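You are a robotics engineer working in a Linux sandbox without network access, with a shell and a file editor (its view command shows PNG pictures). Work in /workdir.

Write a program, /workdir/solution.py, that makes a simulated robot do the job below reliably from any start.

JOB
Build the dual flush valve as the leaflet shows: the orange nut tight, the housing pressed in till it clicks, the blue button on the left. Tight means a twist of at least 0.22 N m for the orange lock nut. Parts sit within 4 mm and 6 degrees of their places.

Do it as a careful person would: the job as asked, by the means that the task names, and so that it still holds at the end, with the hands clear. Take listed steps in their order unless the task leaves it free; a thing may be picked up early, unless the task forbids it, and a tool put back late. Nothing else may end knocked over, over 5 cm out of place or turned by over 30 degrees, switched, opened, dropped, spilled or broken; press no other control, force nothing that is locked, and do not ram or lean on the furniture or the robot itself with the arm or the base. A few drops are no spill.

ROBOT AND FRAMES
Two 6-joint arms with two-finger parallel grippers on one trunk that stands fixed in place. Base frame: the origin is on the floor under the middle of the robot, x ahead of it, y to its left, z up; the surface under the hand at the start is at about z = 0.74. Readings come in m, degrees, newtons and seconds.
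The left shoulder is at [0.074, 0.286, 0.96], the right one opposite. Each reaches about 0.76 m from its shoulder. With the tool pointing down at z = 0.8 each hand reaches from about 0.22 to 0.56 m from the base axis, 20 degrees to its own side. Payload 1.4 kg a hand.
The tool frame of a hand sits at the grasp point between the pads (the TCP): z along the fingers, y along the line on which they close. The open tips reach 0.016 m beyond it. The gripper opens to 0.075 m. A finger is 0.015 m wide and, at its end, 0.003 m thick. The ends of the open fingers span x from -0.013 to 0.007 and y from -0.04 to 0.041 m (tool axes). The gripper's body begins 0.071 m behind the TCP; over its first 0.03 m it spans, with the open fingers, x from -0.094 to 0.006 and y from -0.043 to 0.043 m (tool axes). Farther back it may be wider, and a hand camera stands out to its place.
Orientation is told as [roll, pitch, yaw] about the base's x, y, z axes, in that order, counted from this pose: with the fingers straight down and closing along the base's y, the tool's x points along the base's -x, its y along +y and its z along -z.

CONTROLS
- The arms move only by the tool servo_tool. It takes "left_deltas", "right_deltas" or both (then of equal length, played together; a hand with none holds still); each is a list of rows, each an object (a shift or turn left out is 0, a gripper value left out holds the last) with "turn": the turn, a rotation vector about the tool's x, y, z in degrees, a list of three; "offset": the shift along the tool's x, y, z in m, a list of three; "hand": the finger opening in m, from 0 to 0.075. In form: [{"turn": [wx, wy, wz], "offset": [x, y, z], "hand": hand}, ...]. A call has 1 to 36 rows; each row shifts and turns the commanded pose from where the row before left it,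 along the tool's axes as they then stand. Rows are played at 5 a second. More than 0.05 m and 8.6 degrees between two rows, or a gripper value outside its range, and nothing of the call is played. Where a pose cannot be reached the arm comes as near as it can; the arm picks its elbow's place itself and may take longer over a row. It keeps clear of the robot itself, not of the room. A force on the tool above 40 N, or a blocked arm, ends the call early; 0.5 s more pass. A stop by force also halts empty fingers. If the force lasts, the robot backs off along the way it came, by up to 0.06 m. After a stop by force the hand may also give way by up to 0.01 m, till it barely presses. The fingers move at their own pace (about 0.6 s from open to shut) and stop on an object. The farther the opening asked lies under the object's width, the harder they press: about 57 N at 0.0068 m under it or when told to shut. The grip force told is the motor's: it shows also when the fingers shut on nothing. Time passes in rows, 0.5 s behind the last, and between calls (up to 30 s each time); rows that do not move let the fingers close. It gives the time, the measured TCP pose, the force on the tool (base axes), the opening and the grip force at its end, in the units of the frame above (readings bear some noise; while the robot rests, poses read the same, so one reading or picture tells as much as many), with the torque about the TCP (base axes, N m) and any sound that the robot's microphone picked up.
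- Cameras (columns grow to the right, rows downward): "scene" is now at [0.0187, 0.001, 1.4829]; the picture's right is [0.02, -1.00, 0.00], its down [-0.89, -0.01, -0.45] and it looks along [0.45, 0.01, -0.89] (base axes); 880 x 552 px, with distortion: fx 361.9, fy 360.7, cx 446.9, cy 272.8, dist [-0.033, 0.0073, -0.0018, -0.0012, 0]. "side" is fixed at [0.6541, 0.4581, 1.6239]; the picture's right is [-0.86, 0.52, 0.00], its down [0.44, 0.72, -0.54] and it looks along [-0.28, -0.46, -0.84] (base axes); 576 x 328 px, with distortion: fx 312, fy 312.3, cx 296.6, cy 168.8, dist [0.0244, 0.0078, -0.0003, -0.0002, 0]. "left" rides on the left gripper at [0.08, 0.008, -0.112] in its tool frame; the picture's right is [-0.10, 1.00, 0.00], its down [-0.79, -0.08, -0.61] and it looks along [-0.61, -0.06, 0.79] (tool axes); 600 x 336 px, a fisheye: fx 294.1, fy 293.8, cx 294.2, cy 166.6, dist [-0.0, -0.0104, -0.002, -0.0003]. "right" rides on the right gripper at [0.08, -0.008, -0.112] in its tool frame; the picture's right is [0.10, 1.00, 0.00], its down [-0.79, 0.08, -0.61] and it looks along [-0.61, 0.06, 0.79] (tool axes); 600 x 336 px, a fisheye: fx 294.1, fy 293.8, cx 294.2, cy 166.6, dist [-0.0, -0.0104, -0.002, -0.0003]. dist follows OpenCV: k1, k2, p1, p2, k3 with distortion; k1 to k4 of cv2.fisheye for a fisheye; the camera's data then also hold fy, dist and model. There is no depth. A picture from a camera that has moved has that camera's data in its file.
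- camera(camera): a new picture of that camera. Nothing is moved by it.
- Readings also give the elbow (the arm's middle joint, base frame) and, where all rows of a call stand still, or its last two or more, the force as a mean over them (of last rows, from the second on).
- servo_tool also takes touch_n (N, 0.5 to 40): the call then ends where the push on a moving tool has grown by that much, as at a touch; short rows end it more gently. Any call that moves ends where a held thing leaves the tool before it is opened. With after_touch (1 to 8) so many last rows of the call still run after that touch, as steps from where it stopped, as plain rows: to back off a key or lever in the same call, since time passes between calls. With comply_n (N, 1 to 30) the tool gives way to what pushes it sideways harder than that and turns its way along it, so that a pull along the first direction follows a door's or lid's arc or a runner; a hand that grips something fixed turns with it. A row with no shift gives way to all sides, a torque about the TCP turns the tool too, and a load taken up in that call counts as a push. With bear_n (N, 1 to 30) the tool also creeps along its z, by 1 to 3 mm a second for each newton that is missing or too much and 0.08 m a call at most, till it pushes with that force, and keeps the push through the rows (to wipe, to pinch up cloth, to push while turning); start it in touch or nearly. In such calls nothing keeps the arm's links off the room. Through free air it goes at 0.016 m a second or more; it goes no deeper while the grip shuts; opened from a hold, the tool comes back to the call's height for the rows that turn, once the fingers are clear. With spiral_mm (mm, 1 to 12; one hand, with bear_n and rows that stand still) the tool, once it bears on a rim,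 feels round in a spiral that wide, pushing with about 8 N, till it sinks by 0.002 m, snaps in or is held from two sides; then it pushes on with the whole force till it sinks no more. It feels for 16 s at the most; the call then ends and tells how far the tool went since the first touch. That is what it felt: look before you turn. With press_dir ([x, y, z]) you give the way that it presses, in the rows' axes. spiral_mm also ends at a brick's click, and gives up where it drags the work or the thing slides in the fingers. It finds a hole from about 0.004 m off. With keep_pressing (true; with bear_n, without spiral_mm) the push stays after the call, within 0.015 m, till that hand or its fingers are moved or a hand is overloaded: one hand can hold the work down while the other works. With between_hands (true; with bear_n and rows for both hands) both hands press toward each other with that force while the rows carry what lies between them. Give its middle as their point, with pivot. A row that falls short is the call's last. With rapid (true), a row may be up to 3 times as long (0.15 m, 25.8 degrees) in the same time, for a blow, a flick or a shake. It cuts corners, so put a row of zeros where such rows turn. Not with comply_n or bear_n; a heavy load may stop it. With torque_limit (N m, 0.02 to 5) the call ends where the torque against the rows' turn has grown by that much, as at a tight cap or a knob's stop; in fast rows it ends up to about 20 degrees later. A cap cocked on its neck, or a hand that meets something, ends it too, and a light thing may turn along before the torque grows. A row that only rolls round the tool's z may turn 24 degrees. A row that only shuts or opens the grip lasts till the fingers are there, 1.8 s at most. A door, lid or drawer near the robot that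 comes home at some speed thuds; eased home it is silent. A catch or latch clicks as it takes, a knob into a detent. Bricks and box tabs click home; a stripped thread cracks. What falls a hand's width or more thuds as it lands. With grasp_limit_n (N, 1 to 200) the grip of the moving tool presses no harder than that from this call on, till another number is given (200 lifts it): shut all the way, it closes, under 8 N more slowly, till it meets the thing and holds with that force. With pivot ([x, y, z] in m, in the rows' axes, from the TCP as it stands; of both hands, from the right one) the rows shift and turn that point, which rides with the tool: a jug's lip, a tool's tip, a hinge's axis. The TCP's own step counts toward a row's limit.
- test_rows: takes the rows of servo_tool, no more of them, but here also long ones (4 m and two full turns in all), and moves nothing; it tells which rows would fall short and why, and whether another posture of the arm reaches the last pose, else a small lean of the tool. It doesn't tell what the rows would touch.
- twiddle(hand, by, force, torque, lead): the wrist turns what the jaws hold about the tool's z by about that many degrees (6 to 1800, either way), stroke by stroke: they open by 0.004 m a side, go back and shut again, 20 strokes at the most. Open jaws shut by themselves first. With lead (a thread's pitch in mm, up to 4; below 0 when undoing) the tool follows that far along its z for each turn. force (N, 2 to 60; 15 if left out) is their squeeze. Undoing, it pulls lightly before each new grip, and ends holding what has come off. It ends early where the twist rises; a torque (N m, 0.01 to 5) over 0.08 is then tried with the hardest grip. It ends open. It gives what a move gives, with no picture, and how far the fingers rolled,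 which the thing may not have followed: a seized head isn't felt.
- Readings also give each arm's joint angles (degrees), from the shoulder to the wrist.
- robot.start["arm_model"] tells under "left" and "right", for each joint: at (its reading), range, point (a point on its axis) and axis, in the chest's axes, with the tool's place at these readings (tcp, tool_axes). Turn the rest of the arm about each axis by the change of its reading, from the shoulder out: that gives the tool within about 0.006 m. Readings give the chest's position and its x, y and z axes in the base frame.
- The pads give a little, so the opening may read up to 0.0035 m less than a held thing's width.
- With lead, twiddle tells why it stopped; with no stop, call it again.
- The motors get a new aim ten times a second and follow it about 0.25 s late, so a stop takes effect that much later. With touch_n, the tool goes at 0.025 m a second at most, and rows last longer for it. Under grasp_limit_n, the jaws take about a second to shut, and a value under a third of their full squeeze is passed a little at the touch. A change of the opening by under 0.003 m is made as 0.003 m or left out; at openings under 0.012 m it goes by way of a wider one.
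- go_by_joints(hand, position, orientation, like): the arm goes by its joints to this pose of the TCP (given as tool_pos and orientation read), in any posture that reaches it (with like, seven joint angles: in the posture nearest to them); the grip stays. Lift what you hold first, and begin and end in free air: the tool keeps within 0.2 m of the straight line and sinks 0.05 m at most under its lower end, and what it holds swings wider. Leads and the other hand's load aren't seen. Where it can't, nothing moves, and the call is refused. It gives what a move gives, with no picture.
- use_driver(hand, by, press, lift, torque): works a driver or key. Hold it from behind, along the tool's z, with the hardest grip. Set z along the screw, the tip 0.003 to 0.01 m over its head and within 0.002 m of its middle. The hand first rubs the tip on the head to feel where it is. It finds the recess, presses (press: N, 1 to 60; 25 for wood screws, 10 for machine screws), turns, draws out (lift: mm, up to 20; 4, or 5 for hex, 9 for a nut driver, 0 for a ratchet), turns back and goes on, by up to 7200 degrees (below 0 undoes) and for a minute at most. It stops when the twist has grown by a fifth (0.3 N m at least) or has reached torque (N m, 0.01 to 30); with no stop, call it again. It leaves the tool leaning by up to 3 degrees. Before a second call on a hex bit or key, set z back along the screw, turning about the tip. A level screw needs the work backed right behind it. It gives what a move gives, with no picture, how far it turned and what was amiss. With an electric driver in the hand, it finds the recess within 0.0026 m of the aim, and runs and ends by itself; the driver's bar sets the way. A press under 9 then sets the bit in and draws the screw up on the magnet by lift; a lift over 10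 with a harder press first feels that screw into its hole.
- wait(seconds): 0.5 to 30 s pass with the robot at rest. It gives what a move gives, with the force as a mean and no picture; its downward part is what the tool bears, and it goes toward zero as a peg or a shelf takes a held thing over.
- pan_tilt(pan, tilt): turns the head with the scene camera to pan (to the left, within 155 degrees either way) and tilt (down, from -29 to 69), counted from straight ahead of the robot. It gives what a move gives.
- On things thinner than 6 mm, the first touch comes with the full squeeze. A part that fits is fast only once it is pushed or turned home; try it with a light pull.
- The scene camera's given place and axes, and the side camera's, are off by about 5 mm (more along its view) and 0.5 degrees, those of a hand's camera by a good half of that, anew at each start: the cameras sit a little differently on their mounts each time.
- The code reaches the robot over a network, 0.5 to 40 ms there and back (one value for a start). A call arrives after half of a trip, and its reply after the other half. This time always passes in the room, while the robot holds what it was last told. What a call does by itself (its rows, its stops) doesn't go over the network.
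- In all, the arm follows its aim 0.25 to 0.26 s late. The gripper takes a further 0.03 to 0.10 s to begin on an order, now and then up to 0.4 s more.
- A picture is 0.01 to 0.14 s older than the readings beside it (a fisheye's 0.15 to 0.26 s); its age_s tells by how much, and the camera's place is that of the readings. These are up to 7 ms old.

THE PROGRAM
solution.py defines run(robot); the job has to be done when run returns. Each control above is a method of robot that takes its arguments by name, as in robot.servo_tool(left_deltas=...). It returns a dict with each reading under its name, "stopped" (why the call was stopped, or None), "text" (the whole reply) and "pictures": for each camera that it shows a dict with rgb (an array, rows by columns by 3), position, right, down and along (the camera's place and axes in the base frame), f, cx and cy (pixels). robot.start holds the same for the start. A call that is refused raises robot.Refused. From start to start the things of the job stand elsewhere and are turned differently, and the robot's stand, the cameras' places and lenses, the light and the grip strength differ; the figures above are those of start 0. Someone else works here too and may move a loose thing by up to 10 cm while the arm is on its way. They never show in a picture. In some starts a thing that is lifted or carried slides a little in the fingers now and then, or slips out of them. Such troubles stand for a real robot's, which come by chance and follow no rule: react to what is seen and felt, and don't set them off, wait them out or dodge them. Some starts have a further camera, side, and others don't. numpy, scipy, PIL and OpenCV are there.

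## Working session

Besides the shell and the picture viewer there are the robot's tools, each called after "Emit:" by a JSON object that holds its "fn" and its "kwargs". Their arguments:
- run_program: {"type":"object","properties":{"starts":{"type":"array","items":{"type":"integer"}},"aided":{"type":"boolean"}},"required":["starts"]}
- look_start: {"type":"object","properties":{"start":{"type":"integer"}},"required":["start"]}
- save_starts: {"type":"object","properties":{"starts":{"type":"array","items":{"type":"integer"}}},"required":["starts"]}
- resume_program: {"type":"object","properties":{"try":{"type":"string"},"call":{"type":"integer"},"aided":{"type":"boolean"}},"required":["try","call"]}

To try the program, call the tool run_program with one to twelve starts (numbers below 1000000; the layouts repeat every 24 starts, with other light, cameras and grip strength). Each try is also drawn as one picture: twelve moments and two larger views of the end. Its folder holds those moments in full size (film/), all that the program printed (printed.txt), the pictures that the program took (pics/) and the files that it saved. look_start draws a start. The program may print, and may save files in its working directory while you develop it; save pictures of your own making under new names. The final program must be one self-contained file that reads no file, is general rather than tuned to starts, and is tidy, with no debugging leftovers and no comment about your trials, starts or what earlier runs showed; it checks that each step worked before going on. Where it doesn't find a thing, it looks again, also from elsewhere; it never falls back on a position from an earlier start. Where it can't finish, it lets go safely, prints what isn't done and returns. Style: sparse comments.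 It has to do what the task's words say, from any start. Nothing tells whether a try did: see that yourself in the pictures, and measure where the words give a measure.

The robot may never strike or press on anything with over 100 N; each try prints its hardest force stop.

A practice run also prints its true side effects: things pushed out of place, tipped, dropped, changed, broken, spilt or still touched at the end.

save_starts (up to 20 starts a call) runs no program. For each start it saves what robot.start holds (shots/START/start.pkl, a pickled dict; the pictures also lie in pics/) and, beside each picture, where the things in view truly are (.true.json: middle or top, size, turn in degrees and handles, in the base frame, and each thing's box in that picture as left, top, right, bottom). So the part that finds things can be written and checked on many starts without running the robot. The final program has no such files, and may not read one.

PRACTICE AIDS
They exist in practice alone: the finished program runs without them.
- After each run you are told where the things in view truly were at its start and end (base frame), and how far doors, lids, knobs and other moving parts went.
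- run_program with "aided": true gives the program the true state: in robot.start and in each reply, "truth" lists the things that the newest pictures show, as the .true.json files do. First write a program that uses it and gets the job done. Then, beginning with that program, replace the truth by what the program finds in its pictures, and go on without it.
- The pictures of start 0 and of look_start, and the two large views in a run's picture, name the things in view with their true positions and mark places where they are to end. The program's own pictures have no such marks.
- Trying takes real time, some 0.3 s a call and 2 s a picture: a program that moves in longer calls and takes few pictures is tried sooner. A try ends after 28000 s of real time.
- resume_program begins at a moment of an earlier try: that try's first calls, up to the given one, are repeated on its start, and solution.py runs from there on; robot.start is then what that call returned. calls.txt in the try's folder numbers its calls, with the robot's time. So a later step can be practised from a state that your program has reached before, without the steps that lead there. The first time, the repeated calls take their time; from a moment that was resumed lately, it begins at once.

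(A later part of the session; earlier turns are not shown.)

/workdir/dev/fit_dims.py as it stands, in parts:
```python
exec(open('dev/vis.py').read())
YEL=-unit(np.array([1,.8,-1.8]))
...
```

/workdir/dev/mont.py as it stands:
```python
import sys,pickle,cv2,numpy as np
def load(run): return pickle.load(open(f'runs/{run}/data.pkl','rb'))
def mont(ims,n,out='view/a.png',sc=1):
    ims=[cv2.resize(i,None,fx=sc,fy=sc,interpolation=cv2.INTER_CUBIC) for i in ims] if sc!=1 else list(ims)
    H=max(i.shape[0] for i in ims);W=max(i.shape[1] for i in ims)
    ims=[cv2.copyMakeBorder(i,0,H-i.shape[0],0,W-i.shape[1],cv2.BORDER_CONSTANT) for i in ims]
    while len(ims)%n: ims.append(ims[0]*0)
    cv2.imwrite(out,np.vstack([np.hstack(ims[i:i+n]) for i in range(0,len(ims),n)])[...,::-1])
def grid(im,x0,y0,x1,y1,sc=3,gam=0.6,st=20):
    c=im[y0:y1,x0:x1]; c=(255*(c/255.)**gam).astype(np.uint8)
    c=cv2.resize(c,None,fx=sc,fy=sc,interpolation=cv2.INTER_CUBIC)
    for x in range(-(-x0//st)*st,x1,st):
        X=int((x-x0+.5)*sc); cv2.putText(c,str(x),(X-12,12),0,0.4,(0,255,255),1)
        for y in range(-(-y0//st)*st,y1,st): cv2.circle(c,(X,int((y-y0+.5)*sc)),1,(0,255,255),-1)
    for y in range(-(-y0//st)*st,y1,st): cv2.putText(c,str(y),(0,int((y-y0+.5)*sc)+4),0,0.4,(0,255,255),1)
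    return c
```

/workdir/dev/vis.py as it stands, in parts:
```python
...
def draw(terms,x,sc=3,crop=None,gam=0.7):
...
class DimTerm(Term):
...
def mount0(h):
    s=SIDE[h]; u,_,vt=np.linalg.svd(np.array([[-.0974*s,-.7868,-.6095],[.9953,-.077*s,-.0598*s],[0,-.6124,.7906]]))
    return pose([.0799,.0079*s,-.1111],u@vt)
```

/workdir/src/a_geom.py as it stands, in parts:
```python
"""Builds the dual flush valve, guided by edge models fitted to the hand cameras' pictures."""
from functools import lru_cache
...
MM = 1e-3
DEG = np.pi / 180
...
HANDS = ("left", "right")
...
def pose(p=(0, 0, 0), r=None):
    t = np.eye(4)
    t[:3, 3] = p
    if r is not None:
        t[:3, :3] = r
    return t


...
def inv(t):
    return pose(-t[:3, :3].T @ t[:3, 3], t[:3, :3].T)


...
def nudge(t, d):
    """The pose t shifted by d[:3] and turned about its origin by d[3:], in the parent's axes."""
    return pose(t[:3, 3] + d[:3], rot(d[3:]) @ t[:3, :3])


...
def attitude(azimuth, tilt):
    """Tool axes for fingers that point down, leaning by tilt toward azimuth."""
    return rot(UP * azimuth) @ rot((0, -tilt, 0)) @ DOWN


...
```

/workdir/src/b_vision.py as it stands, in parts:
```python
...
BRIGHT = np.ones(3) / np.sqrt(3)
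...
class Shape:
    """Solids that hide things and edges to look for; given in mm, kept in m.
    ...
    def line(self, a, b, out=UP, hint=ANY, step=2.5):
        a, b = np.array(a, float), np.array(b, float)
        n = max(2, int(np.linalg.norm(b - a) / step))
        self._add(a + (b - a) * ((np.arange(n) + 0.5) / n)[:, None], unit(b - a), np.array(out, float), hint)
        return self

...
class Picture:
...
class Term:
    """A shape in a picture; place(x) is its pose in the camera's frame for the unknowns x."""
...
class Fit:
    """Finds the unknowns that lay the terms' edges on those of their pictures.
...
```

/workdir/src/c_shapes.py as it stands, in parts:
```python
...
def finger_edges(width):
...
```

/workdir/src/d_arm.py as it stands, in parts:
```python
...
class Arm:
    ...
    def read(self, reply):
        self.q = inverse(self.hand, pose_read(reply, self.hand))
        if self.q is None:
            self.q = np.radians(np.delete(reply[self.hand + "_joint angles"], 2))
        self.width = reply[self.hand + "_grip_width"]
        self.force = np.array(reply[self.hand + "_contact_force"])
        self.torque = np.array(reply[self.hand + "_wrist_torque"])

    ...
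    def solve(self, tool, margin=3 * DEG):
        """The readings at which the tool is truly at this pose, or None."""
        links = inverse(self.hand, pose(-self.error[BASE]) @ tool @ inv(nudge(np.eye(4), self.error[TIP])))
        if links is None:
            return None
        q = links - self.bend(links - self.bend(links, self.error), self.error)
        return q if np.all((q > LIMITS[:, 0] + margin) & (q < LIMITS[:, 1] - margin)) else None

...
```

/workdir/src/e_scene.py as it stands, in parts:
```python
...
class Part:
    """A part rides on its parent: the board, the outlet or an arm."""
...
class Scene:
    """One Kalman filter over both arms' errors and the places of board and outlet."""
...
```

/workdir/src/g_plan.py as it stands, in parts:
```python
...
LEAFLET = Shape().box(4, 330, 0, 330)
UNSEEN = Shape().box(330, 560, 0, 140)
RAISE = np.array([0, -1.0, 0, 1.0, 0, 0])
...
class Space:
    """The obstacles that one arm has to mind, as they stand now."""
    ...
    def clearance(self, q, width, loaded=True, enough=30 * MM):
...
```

```bash
cd /workdir && python - <<'E'
exec(open('dev/vis.py').read())
U=np.repeat([MM,DEG],3); ims=[]
for s in(0,2,5,7,13,17,20):
    d=load(f'009_start{s}')
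    class FR: start=d['start']
    sc=Scene(FR)
    for a in sc.arms:
        S=[(Picture(x['pic']),x['w'][a.hand]) for x in d['shots'] if x['cam']==a.hand]; out=[]
        for g in([S[0]],[S[1]],[(Picture(d['start']['pictures'][a.hand]),.075)],S[2:]):
            if not g: continue
            terms=[Term(p,finger_edges(w),lambda x:inv(nudge(a.told_mount,x))) for p,w in g]
            f=Fit(terms,np.repeat([3*MM,.3*DEG],3)); out.append('%s %.2f'%((f.x/U)[:3].round(1),f.support))
            if s==5 and len(ims)<4: ims.append(draw(terms[:1],f.x,2,(294,200,380,200))[::-1,::-1])
        print(s,a.hand,S[0][1],S[1][1],*out,sep=' | ')
mont(ims,2)
d=load('009_start0')
class FR: start=d['start']
sc=Scene(FR); sc.parts=[Part('x',None)]; sc.state[48:]=[.41,-.02,0]*2; L,R=sc.arms
L.q=L.solve(pose((.30,.36,1.02),attitude(0,45*DEG))); print(L.q/DEG, Space(sc,L).clearance(L.q,.075))
q=R.solve(pose((.37,-.04,.95),attitude(.7,.25))); print(Space(sc,R).clearance(q,.075))
E
cat runs/009_start0/calls.txt | tail -4
```

```text
0 | left | 0.04 | 0.0751 | [ 4.4  2.2 -4.4] 0.54 | [ 4.6  2.  -4.5] 0.53 | [ 4.3  2.  -4.3] 0.34 | [ 5.4  1.9 -6.4] 0.48
0 | right | 0.04 | 0.0751 | [ 3.4  0.8 -1.5] 0.55 | [ 4.4  0.7 -3.9] 0.53 | [ 4.2  0.7 -3.8] 0.46
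2 | left | 0.0399 | 0.0749 | [-1.9 -0.7 -1.7] 0.56 | [-1.4 -0.9 -3.4] 0.56 | [-1.3 -0.8 -3.6] 0.47 | [-0.9 -1.  -3.6] 0.51
2 | right | 0.0399 | 0.0749 | [ 1.1 -0.4  0.3] 0.54 | [ 1.8 -0.5 -1. ] 0.56 | [ 1.8 -0.4 -0.8] 0.47 | [ 1.9 -0.3 -1.1] 0.53
5 | left | 0.04 | 0.075 | [ 4.5 -0.1 -3.6] 0.53 | [ 5.2 -0.1 -4.9] 0.53 | [ 5.  -0.2 -4.9] 0.34 | [ 5.6 -0.5 -6.5] 0.52
5 | right | 0.04 | 0.075 | [ 4.8  0.2 -4. ] 0.54 | [ 5.   0.2 -4.2] 0.52 | [ 4.9  0.2 -4.2] 0.47 | [ 6.3 -0.  -6.4] 0.52
7 | left | 0.0399 | 0.0749 | [ 2.8  2.2 -4.7] 0.55 | [ 3.1  2.1 -5. ] 0.54 | [ 3.4  2.2 -5.7] 0.47 | [ 4.5  2.3 -7.5] 0.53
7 | right | 0.0399 | 0.0749 | [-1.3  0.1 -1.4] 0.53 | [-0.6  0.1 -2.7] 0.55 | [-0.6  0.1 -3.1] 0.49 | [-0.6  0.1 -2.7] 0.51
13 | left | 0.0401 | 0.0751 | [ 3.6  0.7 -0.3] 0.53 | [ 3.7  0.6 -0.7] 0.54 | [ 3.8  0.6 -1.2] 0.41 | [ 4.1  0.4 -0.8] 0.50
13 | right | 0.0401 | 0.0751 | [-0.9  1.2 -1.4] 0.54 | [-0.4  1.1 -2.7] 0.53 | [-0.3  1.1 -3.1] 0.48
17 | left | 0.0399 | 0.0749 | [-0.1  1.6 -2.3] 0.55 | [ 0.3  1.7 -2.9] 0.54 | [ 0.7  1.8 -4.1] 0.44 | [ 1.5  1.5 -5.6] 0.52
17 | right | 0.0399 | 0.0749 | [-2.8  0.7 -1.2] 0.54 | [-1.7  0.7 -3.4] 0.57 | [-1.8  0.6 -3.3] 0.52 | [-1.5  0.7 -3.7] 0.52
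20 | left | 0.04 | 0.075 | [-0.   1.4  1. ] 0.53 | [ 0.7  1.5 -0.7] 0.54 | [0.1 1.5 0.5] 0.47 | [ 1.1  1.4 -1.2] 0.50
20 | right | 0.04 | 0.075 | [ 0.3 -0.9 -1.5] 0.56 | [ 1.4 -0.9 -3.7] 0.55 | [ 1.  -0.9 -3.1] 0.49 | [ 1.8 -0.9 -4.1] 0.54
[-21.35 -35.49 128.3   44.22  75.08 -15.45] 0.016013257400825036
0.016153829707377908
19 42.7 s servo_tool
20 42.7 s camera
21 47.7 s servo_tool
22 49.7 s servo_tool
```

View /workdir/view/a.png

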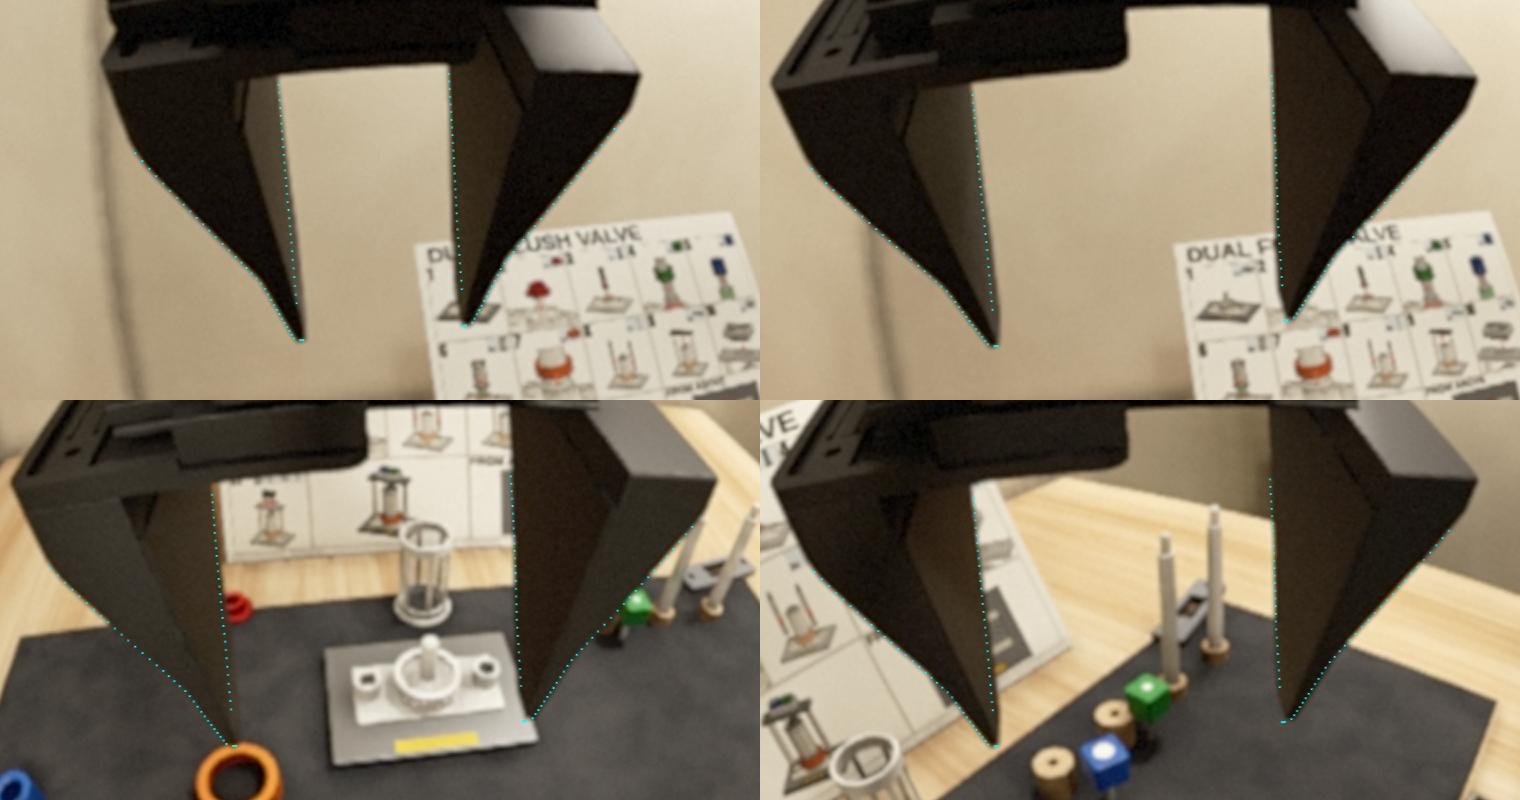

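```bash
cd /workdir && sed -i 's/UNSEEN = Shape().box(330, 560, 0, 140)/UNSEEN = Shape().box(220, 500, 0, 140)/' src/g_plan.py && cat > dev/fit_finger.py <<'E'
exec(open('dev/vis.py').read())
ZS=[15,11,7,-1,-10,-20,-29,-37,-45,-53]; TH=np.array([2.9,3.6,4.25,5.6,7,10.65,14.35,17.55,20.8,23.8]); XN=6.6
ZI=[14,8,2,-8,-19,-30]; XI=np.array([-1,-5,-9,-16,-23,-30.])
def dims(d): return TH+d[:10],XI+d[10:16],XN+d[16]+d[17]*(np.array(ZS)-16)/-70,d[18:24]
def make(d,w):
    sh=Shape(); th,xi,xn,yi=dims(d)
    for s in(-1,1):
        for i in range(9): sh.line((xn[i],s*(w+th[i]),ZS[i]),(xn[i+1],s*(w+th[i+1]),ZS[i+1]),(0,s,0),BRIGHT,2.)
        for i in range(5): sh.line((xi[i],s*(w+yi[i]),ZI[i]),(xi[i+1],s*(w+yi[i+1]),ZI[i+1]),(0,-s,0),BRIGHT,2.)
        for k in range(3): sh.line((xn[0]+d[24],s*(w+.6+.1*k),16),(xn[0]+d[24],s*(w+1.9+.1*k),16),(1,0,1),BRIGHT,2.)
    return sh
groups=[]
for s in(0,2,5,7,13,17,20):
    d=load(f'009_start{s}')
    for h in HANDS: groups.append((h,[(x['pic'],x['w'][h]) for x in d['shots'] if x['cam']==h][:2]))
S=load('006_start9')['shots']
groups.append(('left',[(S[i]['pic'],S[i]['read']['left_grip_width']) for i in (3,4,5,7)]))
groups.append(('right',[(S[i]['pic'],S[i]['read']['right_grip_width']) for i in (24,25,26,28)]))
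N=25; G=len(groups); sp=np.r_[[2]*10,[6]*6,.5,4,[1.]*6,2,np.tile([3*MM]*3+[.3*DEG]*3,G)]
x=np.zeros(len(sp)); terms=[]
for g,(h,ps) in enumerate(groups):
    c=N+6*g; ts=[]
    for data,w in ps:
        p=Picture(data)
        ts.append(Term(p,make(np.zeros(N),w*500),lambda x,h=h:inv(nudge(mount0(h),x))))
        terms.append(DimTerm(p,lambda x,w=w:make(x[:N],w*500),lambda x,h=h,c=c:inv(nudge(mount0(h),x[c:c+6])),range(c,c+6),range(N)))
    x[c:c+6]=Fit(ts,sp[c:c+6]).x
for it in range(8):
    f=Fit(terms,sp,0,x); x=f.x
print(*dims(x),x[24],f.support,np.median(abs(f.miss)),sep='\n')
M=x[N:].reshape(-1,6)/([MM]*3+[DEG]*3); print(M.mean(0),M.std(0)); print(np.sqrt(np.diag(f.cov))[N:N+6]/([MM]*3+[DEG]*3)); print(np.sqrt(np.diag(f.cov))[:N])
print(np.round(f.supports,2))
mont([draw([terms[i]],x,4,(294,170,190,130))[::-1,::-1] for i in (8,9,10,11)],2)
E
python dev/fit_finger.py
```

```text
[ 2.99  3.68  4.36  5.77  7.19 11.01 14.78 18.05 21.32 24.45]
[ -5.76 -11.11 -16.27 -25.74 -35.49 -44.71]
[6.62 6.65 6.68 6.75 6.83 6.91 6.99 7.05 7.12 7.19]
[0.11 0.1  0.06 0.71 1.37 1.9 ]
-0.01893648414543252
0.8205412625507549
0.11272887335405375
[ 0.84  0.55  0.25 -0.09  0.01  0.01] [2.46 0.86 2.24 0.15 0.12 0.09]
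[0.53 0.49 0.61 0.13 0.18 0.18]
[0.2  0.17 0.15 0.12 0.14 0.2  0.21 0.23 0.25 0.29 1.44 1.15 1.   0.94 0.92 1.09 0.42 0.38 0.21 0.16 0.15 0.14 0.14 0.18 0.29]
[0.72 0.75 0.86 0.84 0.81 0.83 0.83 0.84 0.77 0.77 0.85 0.83 0.81 0.82 0.83 0.83 0.81 0.8  0.86 0.85 0.84 0.84 0.85 0.84 0.82 0.84 0.85 0.84 0.79 0.82 0.81 0.82 0.84 0.8  0.78 0.84]
```

View /workdir/view/a.png

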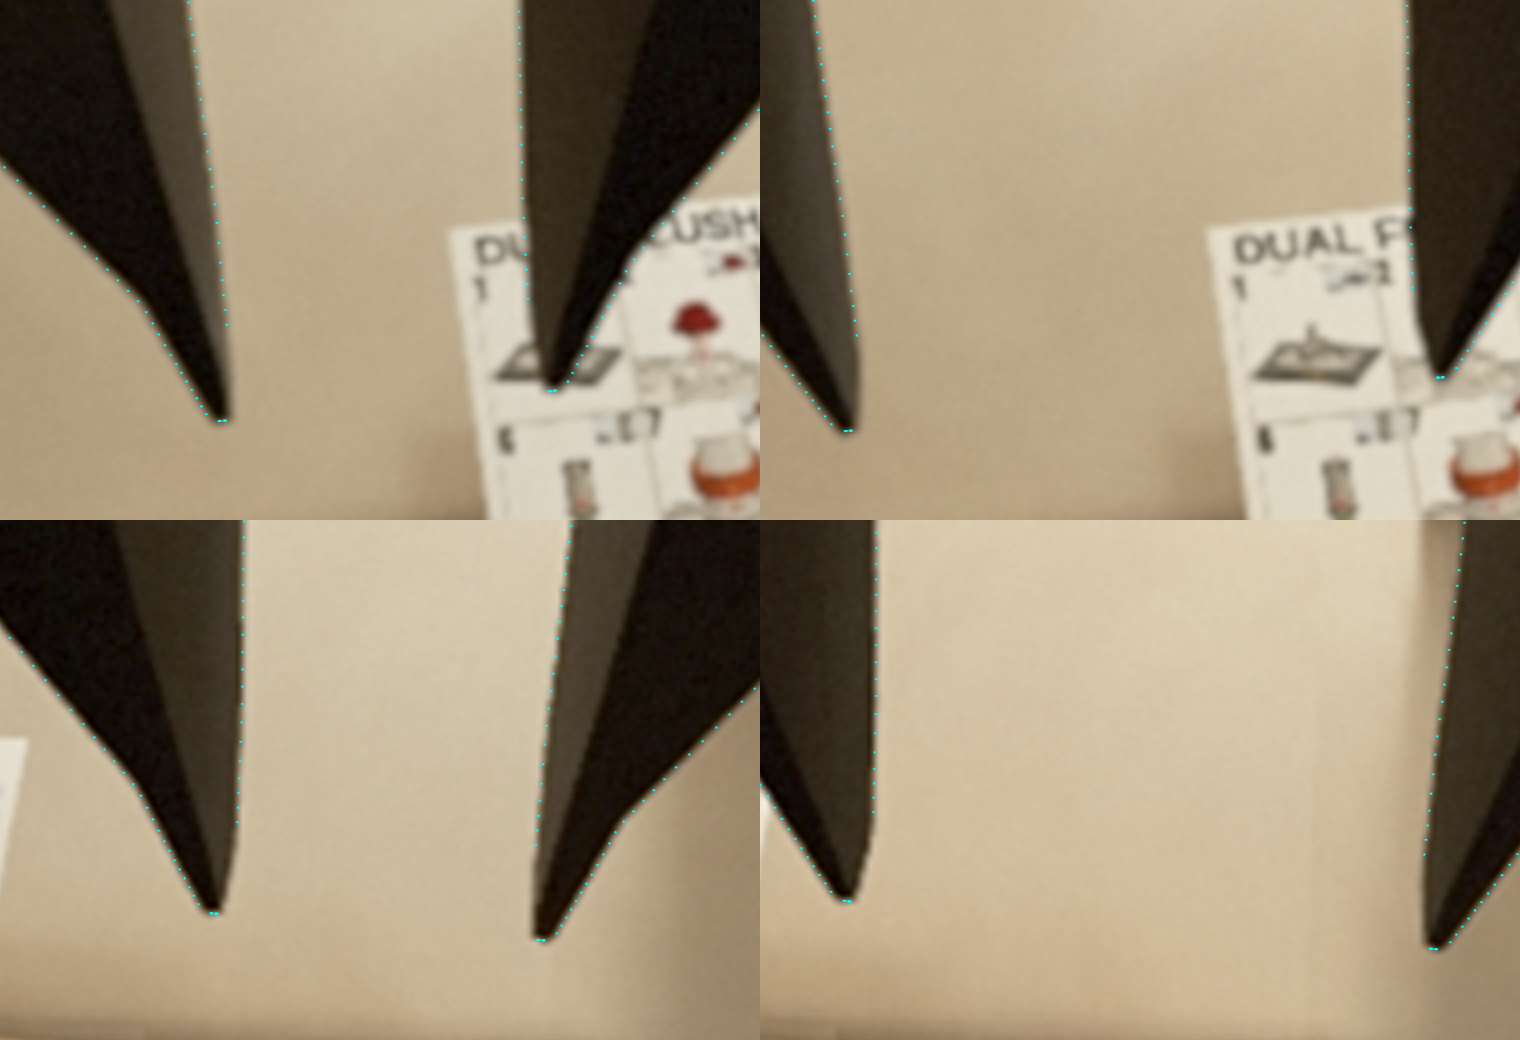

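```bash
cd /workdir && ls -la . src dev runs | head -100 && wc -l src/*.py dev/*.py
```

```text
.:
total 88
drwxr-xr-x  9 agent agent  4096 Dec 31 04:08 .
drwxr-xr-x 22 root  root   4096 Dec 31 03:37 ..
drwxr-xr-x  2 agent agent  4096 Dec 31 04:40 dev
drwxr-xr-x  2 agent agent  4096 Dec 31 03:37 pics
drwxr-xr-x 16 agent agent  4096 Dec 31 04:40 runs
drwxr-xr-x 26 agent agent  4096 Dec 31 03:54 shots
-rw-r--r--  1 agent agent 41997 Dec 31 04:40 solution.py
drwxr-xr-x  2 agent agent  4096 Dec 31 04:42 src
drwxr-xr-x  3 agent agent  4096 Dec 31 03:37 start0
-rw-r--r--  1 agent agent   686 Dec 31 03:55 tools_truth.py
drwxr-xr-x  2 agent agent  4096 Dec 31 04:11 view

dev:
total 160
drwxr-xr-x 2 agent agent  4096 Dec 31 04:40 .
drwxr-xr-x 9 agent agent  4096 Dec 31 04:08 ..
-rw-r--r-- 1 agent agent  3486 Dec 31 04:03 base.py
-rw-r--r-- 1 agent agent   231 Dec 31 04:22 build.py
-rw-r--r-- 1 agent agent  3617 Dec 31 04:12 dims.pkl
-rw-r--r-- 1 agent agent 97381 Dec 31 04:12 err9.pkl
-rw-r--r-- 1 agent agent  3637 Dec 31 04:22 exp1.py
-rw-r--r-- 1 agent agent   902 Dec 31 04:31 exp2.py
-rw-r--r-- 1 agent agent  1726 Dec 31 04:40 exp3.py
-rw-r--r-- 1 agent agent  1245 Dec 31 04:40 fake.py
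-rw-r--r-- 1 agent agent  6041 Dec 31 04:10 fit_dims.py
-rw-r--r-- 1 agent agent  1962 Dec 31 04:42 fit_finger.py
-rw-r--r-- 1 agent agent   736 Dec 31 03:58 kin0.py
-rw-r--r-- 1 agent agent  1063 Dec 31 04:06 mont.py
-rw-r--r-- 1 agent agent   935 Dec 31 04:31 plot.py
-rw-r--r-- 1 agent agent  2161 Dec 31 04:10 vis.py

runs:
total 64
drwxr-xr-x 16 agent agent 4096 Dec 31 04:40 .
drwxr-xr-x  9 agent agent 4096 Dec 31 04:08 ..
drwxr-xr-x  4 agent agent 4096 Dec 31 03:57 003_start0
drwxr-xr-x  4 agent agent 4096 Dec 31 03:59 004_start9
drwxr-xr-x  4 agent agent 4096 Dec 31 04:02 005_start1
drwxr-xr-x  4 agent agent 4096 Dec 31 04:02 005_start9
drwxr-xr-x  4 agent agent 4096 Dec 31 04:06 006_start9
drwxr-xr-x  4 agent agent 4096 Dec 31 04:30 007_start9
drwxr-xr-x  4 agent agent 4096 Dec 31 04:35 008_start9
drwxr-xr-x  4 agent agent 4096 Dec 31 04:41 009_start0
drwxr-xr-x  4 agent agent 4096 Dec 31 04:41 009_start13
drwxr-xr-x  4 agent agent 4096 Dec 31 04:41 009_start17
drwxr-xr-x  4 agent agent 4096 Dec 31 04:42 009_start2
drwxr-xr-x  4 agent agent 4096 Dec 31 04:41 009_start20
drwxr-xr-x  4 agent agent 4096 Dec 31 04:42 009_start5
drwxr-xr-x  4 agent agent 4096 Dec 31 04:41 009_start7

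src:
total 60
drwxr-xr-x 2 agent agent  4096 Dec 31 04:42 .
drwxr-xr-x 9 agent agent  4096 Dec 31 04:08 ..
-rw-r--r-- 1 agent agent  3777 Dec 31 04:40 a_geom.py
-rw-r--r-- 1 agent agent 14598 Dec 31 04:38 b_vision.py
-rw-r--r-- 1 agent agent  5031 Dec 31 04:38 c_shapes.py
-rw-r--r-- 1 agent agent  6569 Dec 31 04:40 d_arm.py
-rw-r--r-- 1 agent agent  5590 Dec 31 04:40 e_scene.py
-rw-r--r-- 1 agent agent  4698 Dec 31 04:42 g_plan.py
  131 src/a_geom.py
  291 src/b_vision.py
  124 src/c_shapes.py
  134 src/d_arm.py
  121 src/e_scene.py
   89 src/g_plan.py
   62 dev/base.py
    4 dev/build.py
   60 dev/exp1.py
   15 dev/exp2.py
   30 dev/exp3.py
   23 dev/fake.py
   69 dev/fit_dims.py
   33 dev/fit_finger.py
   17 dev/kin0.py
   16 dev/mont.py
   13 dev/plot.py
   41 dev/vis.py
 1273 total
```

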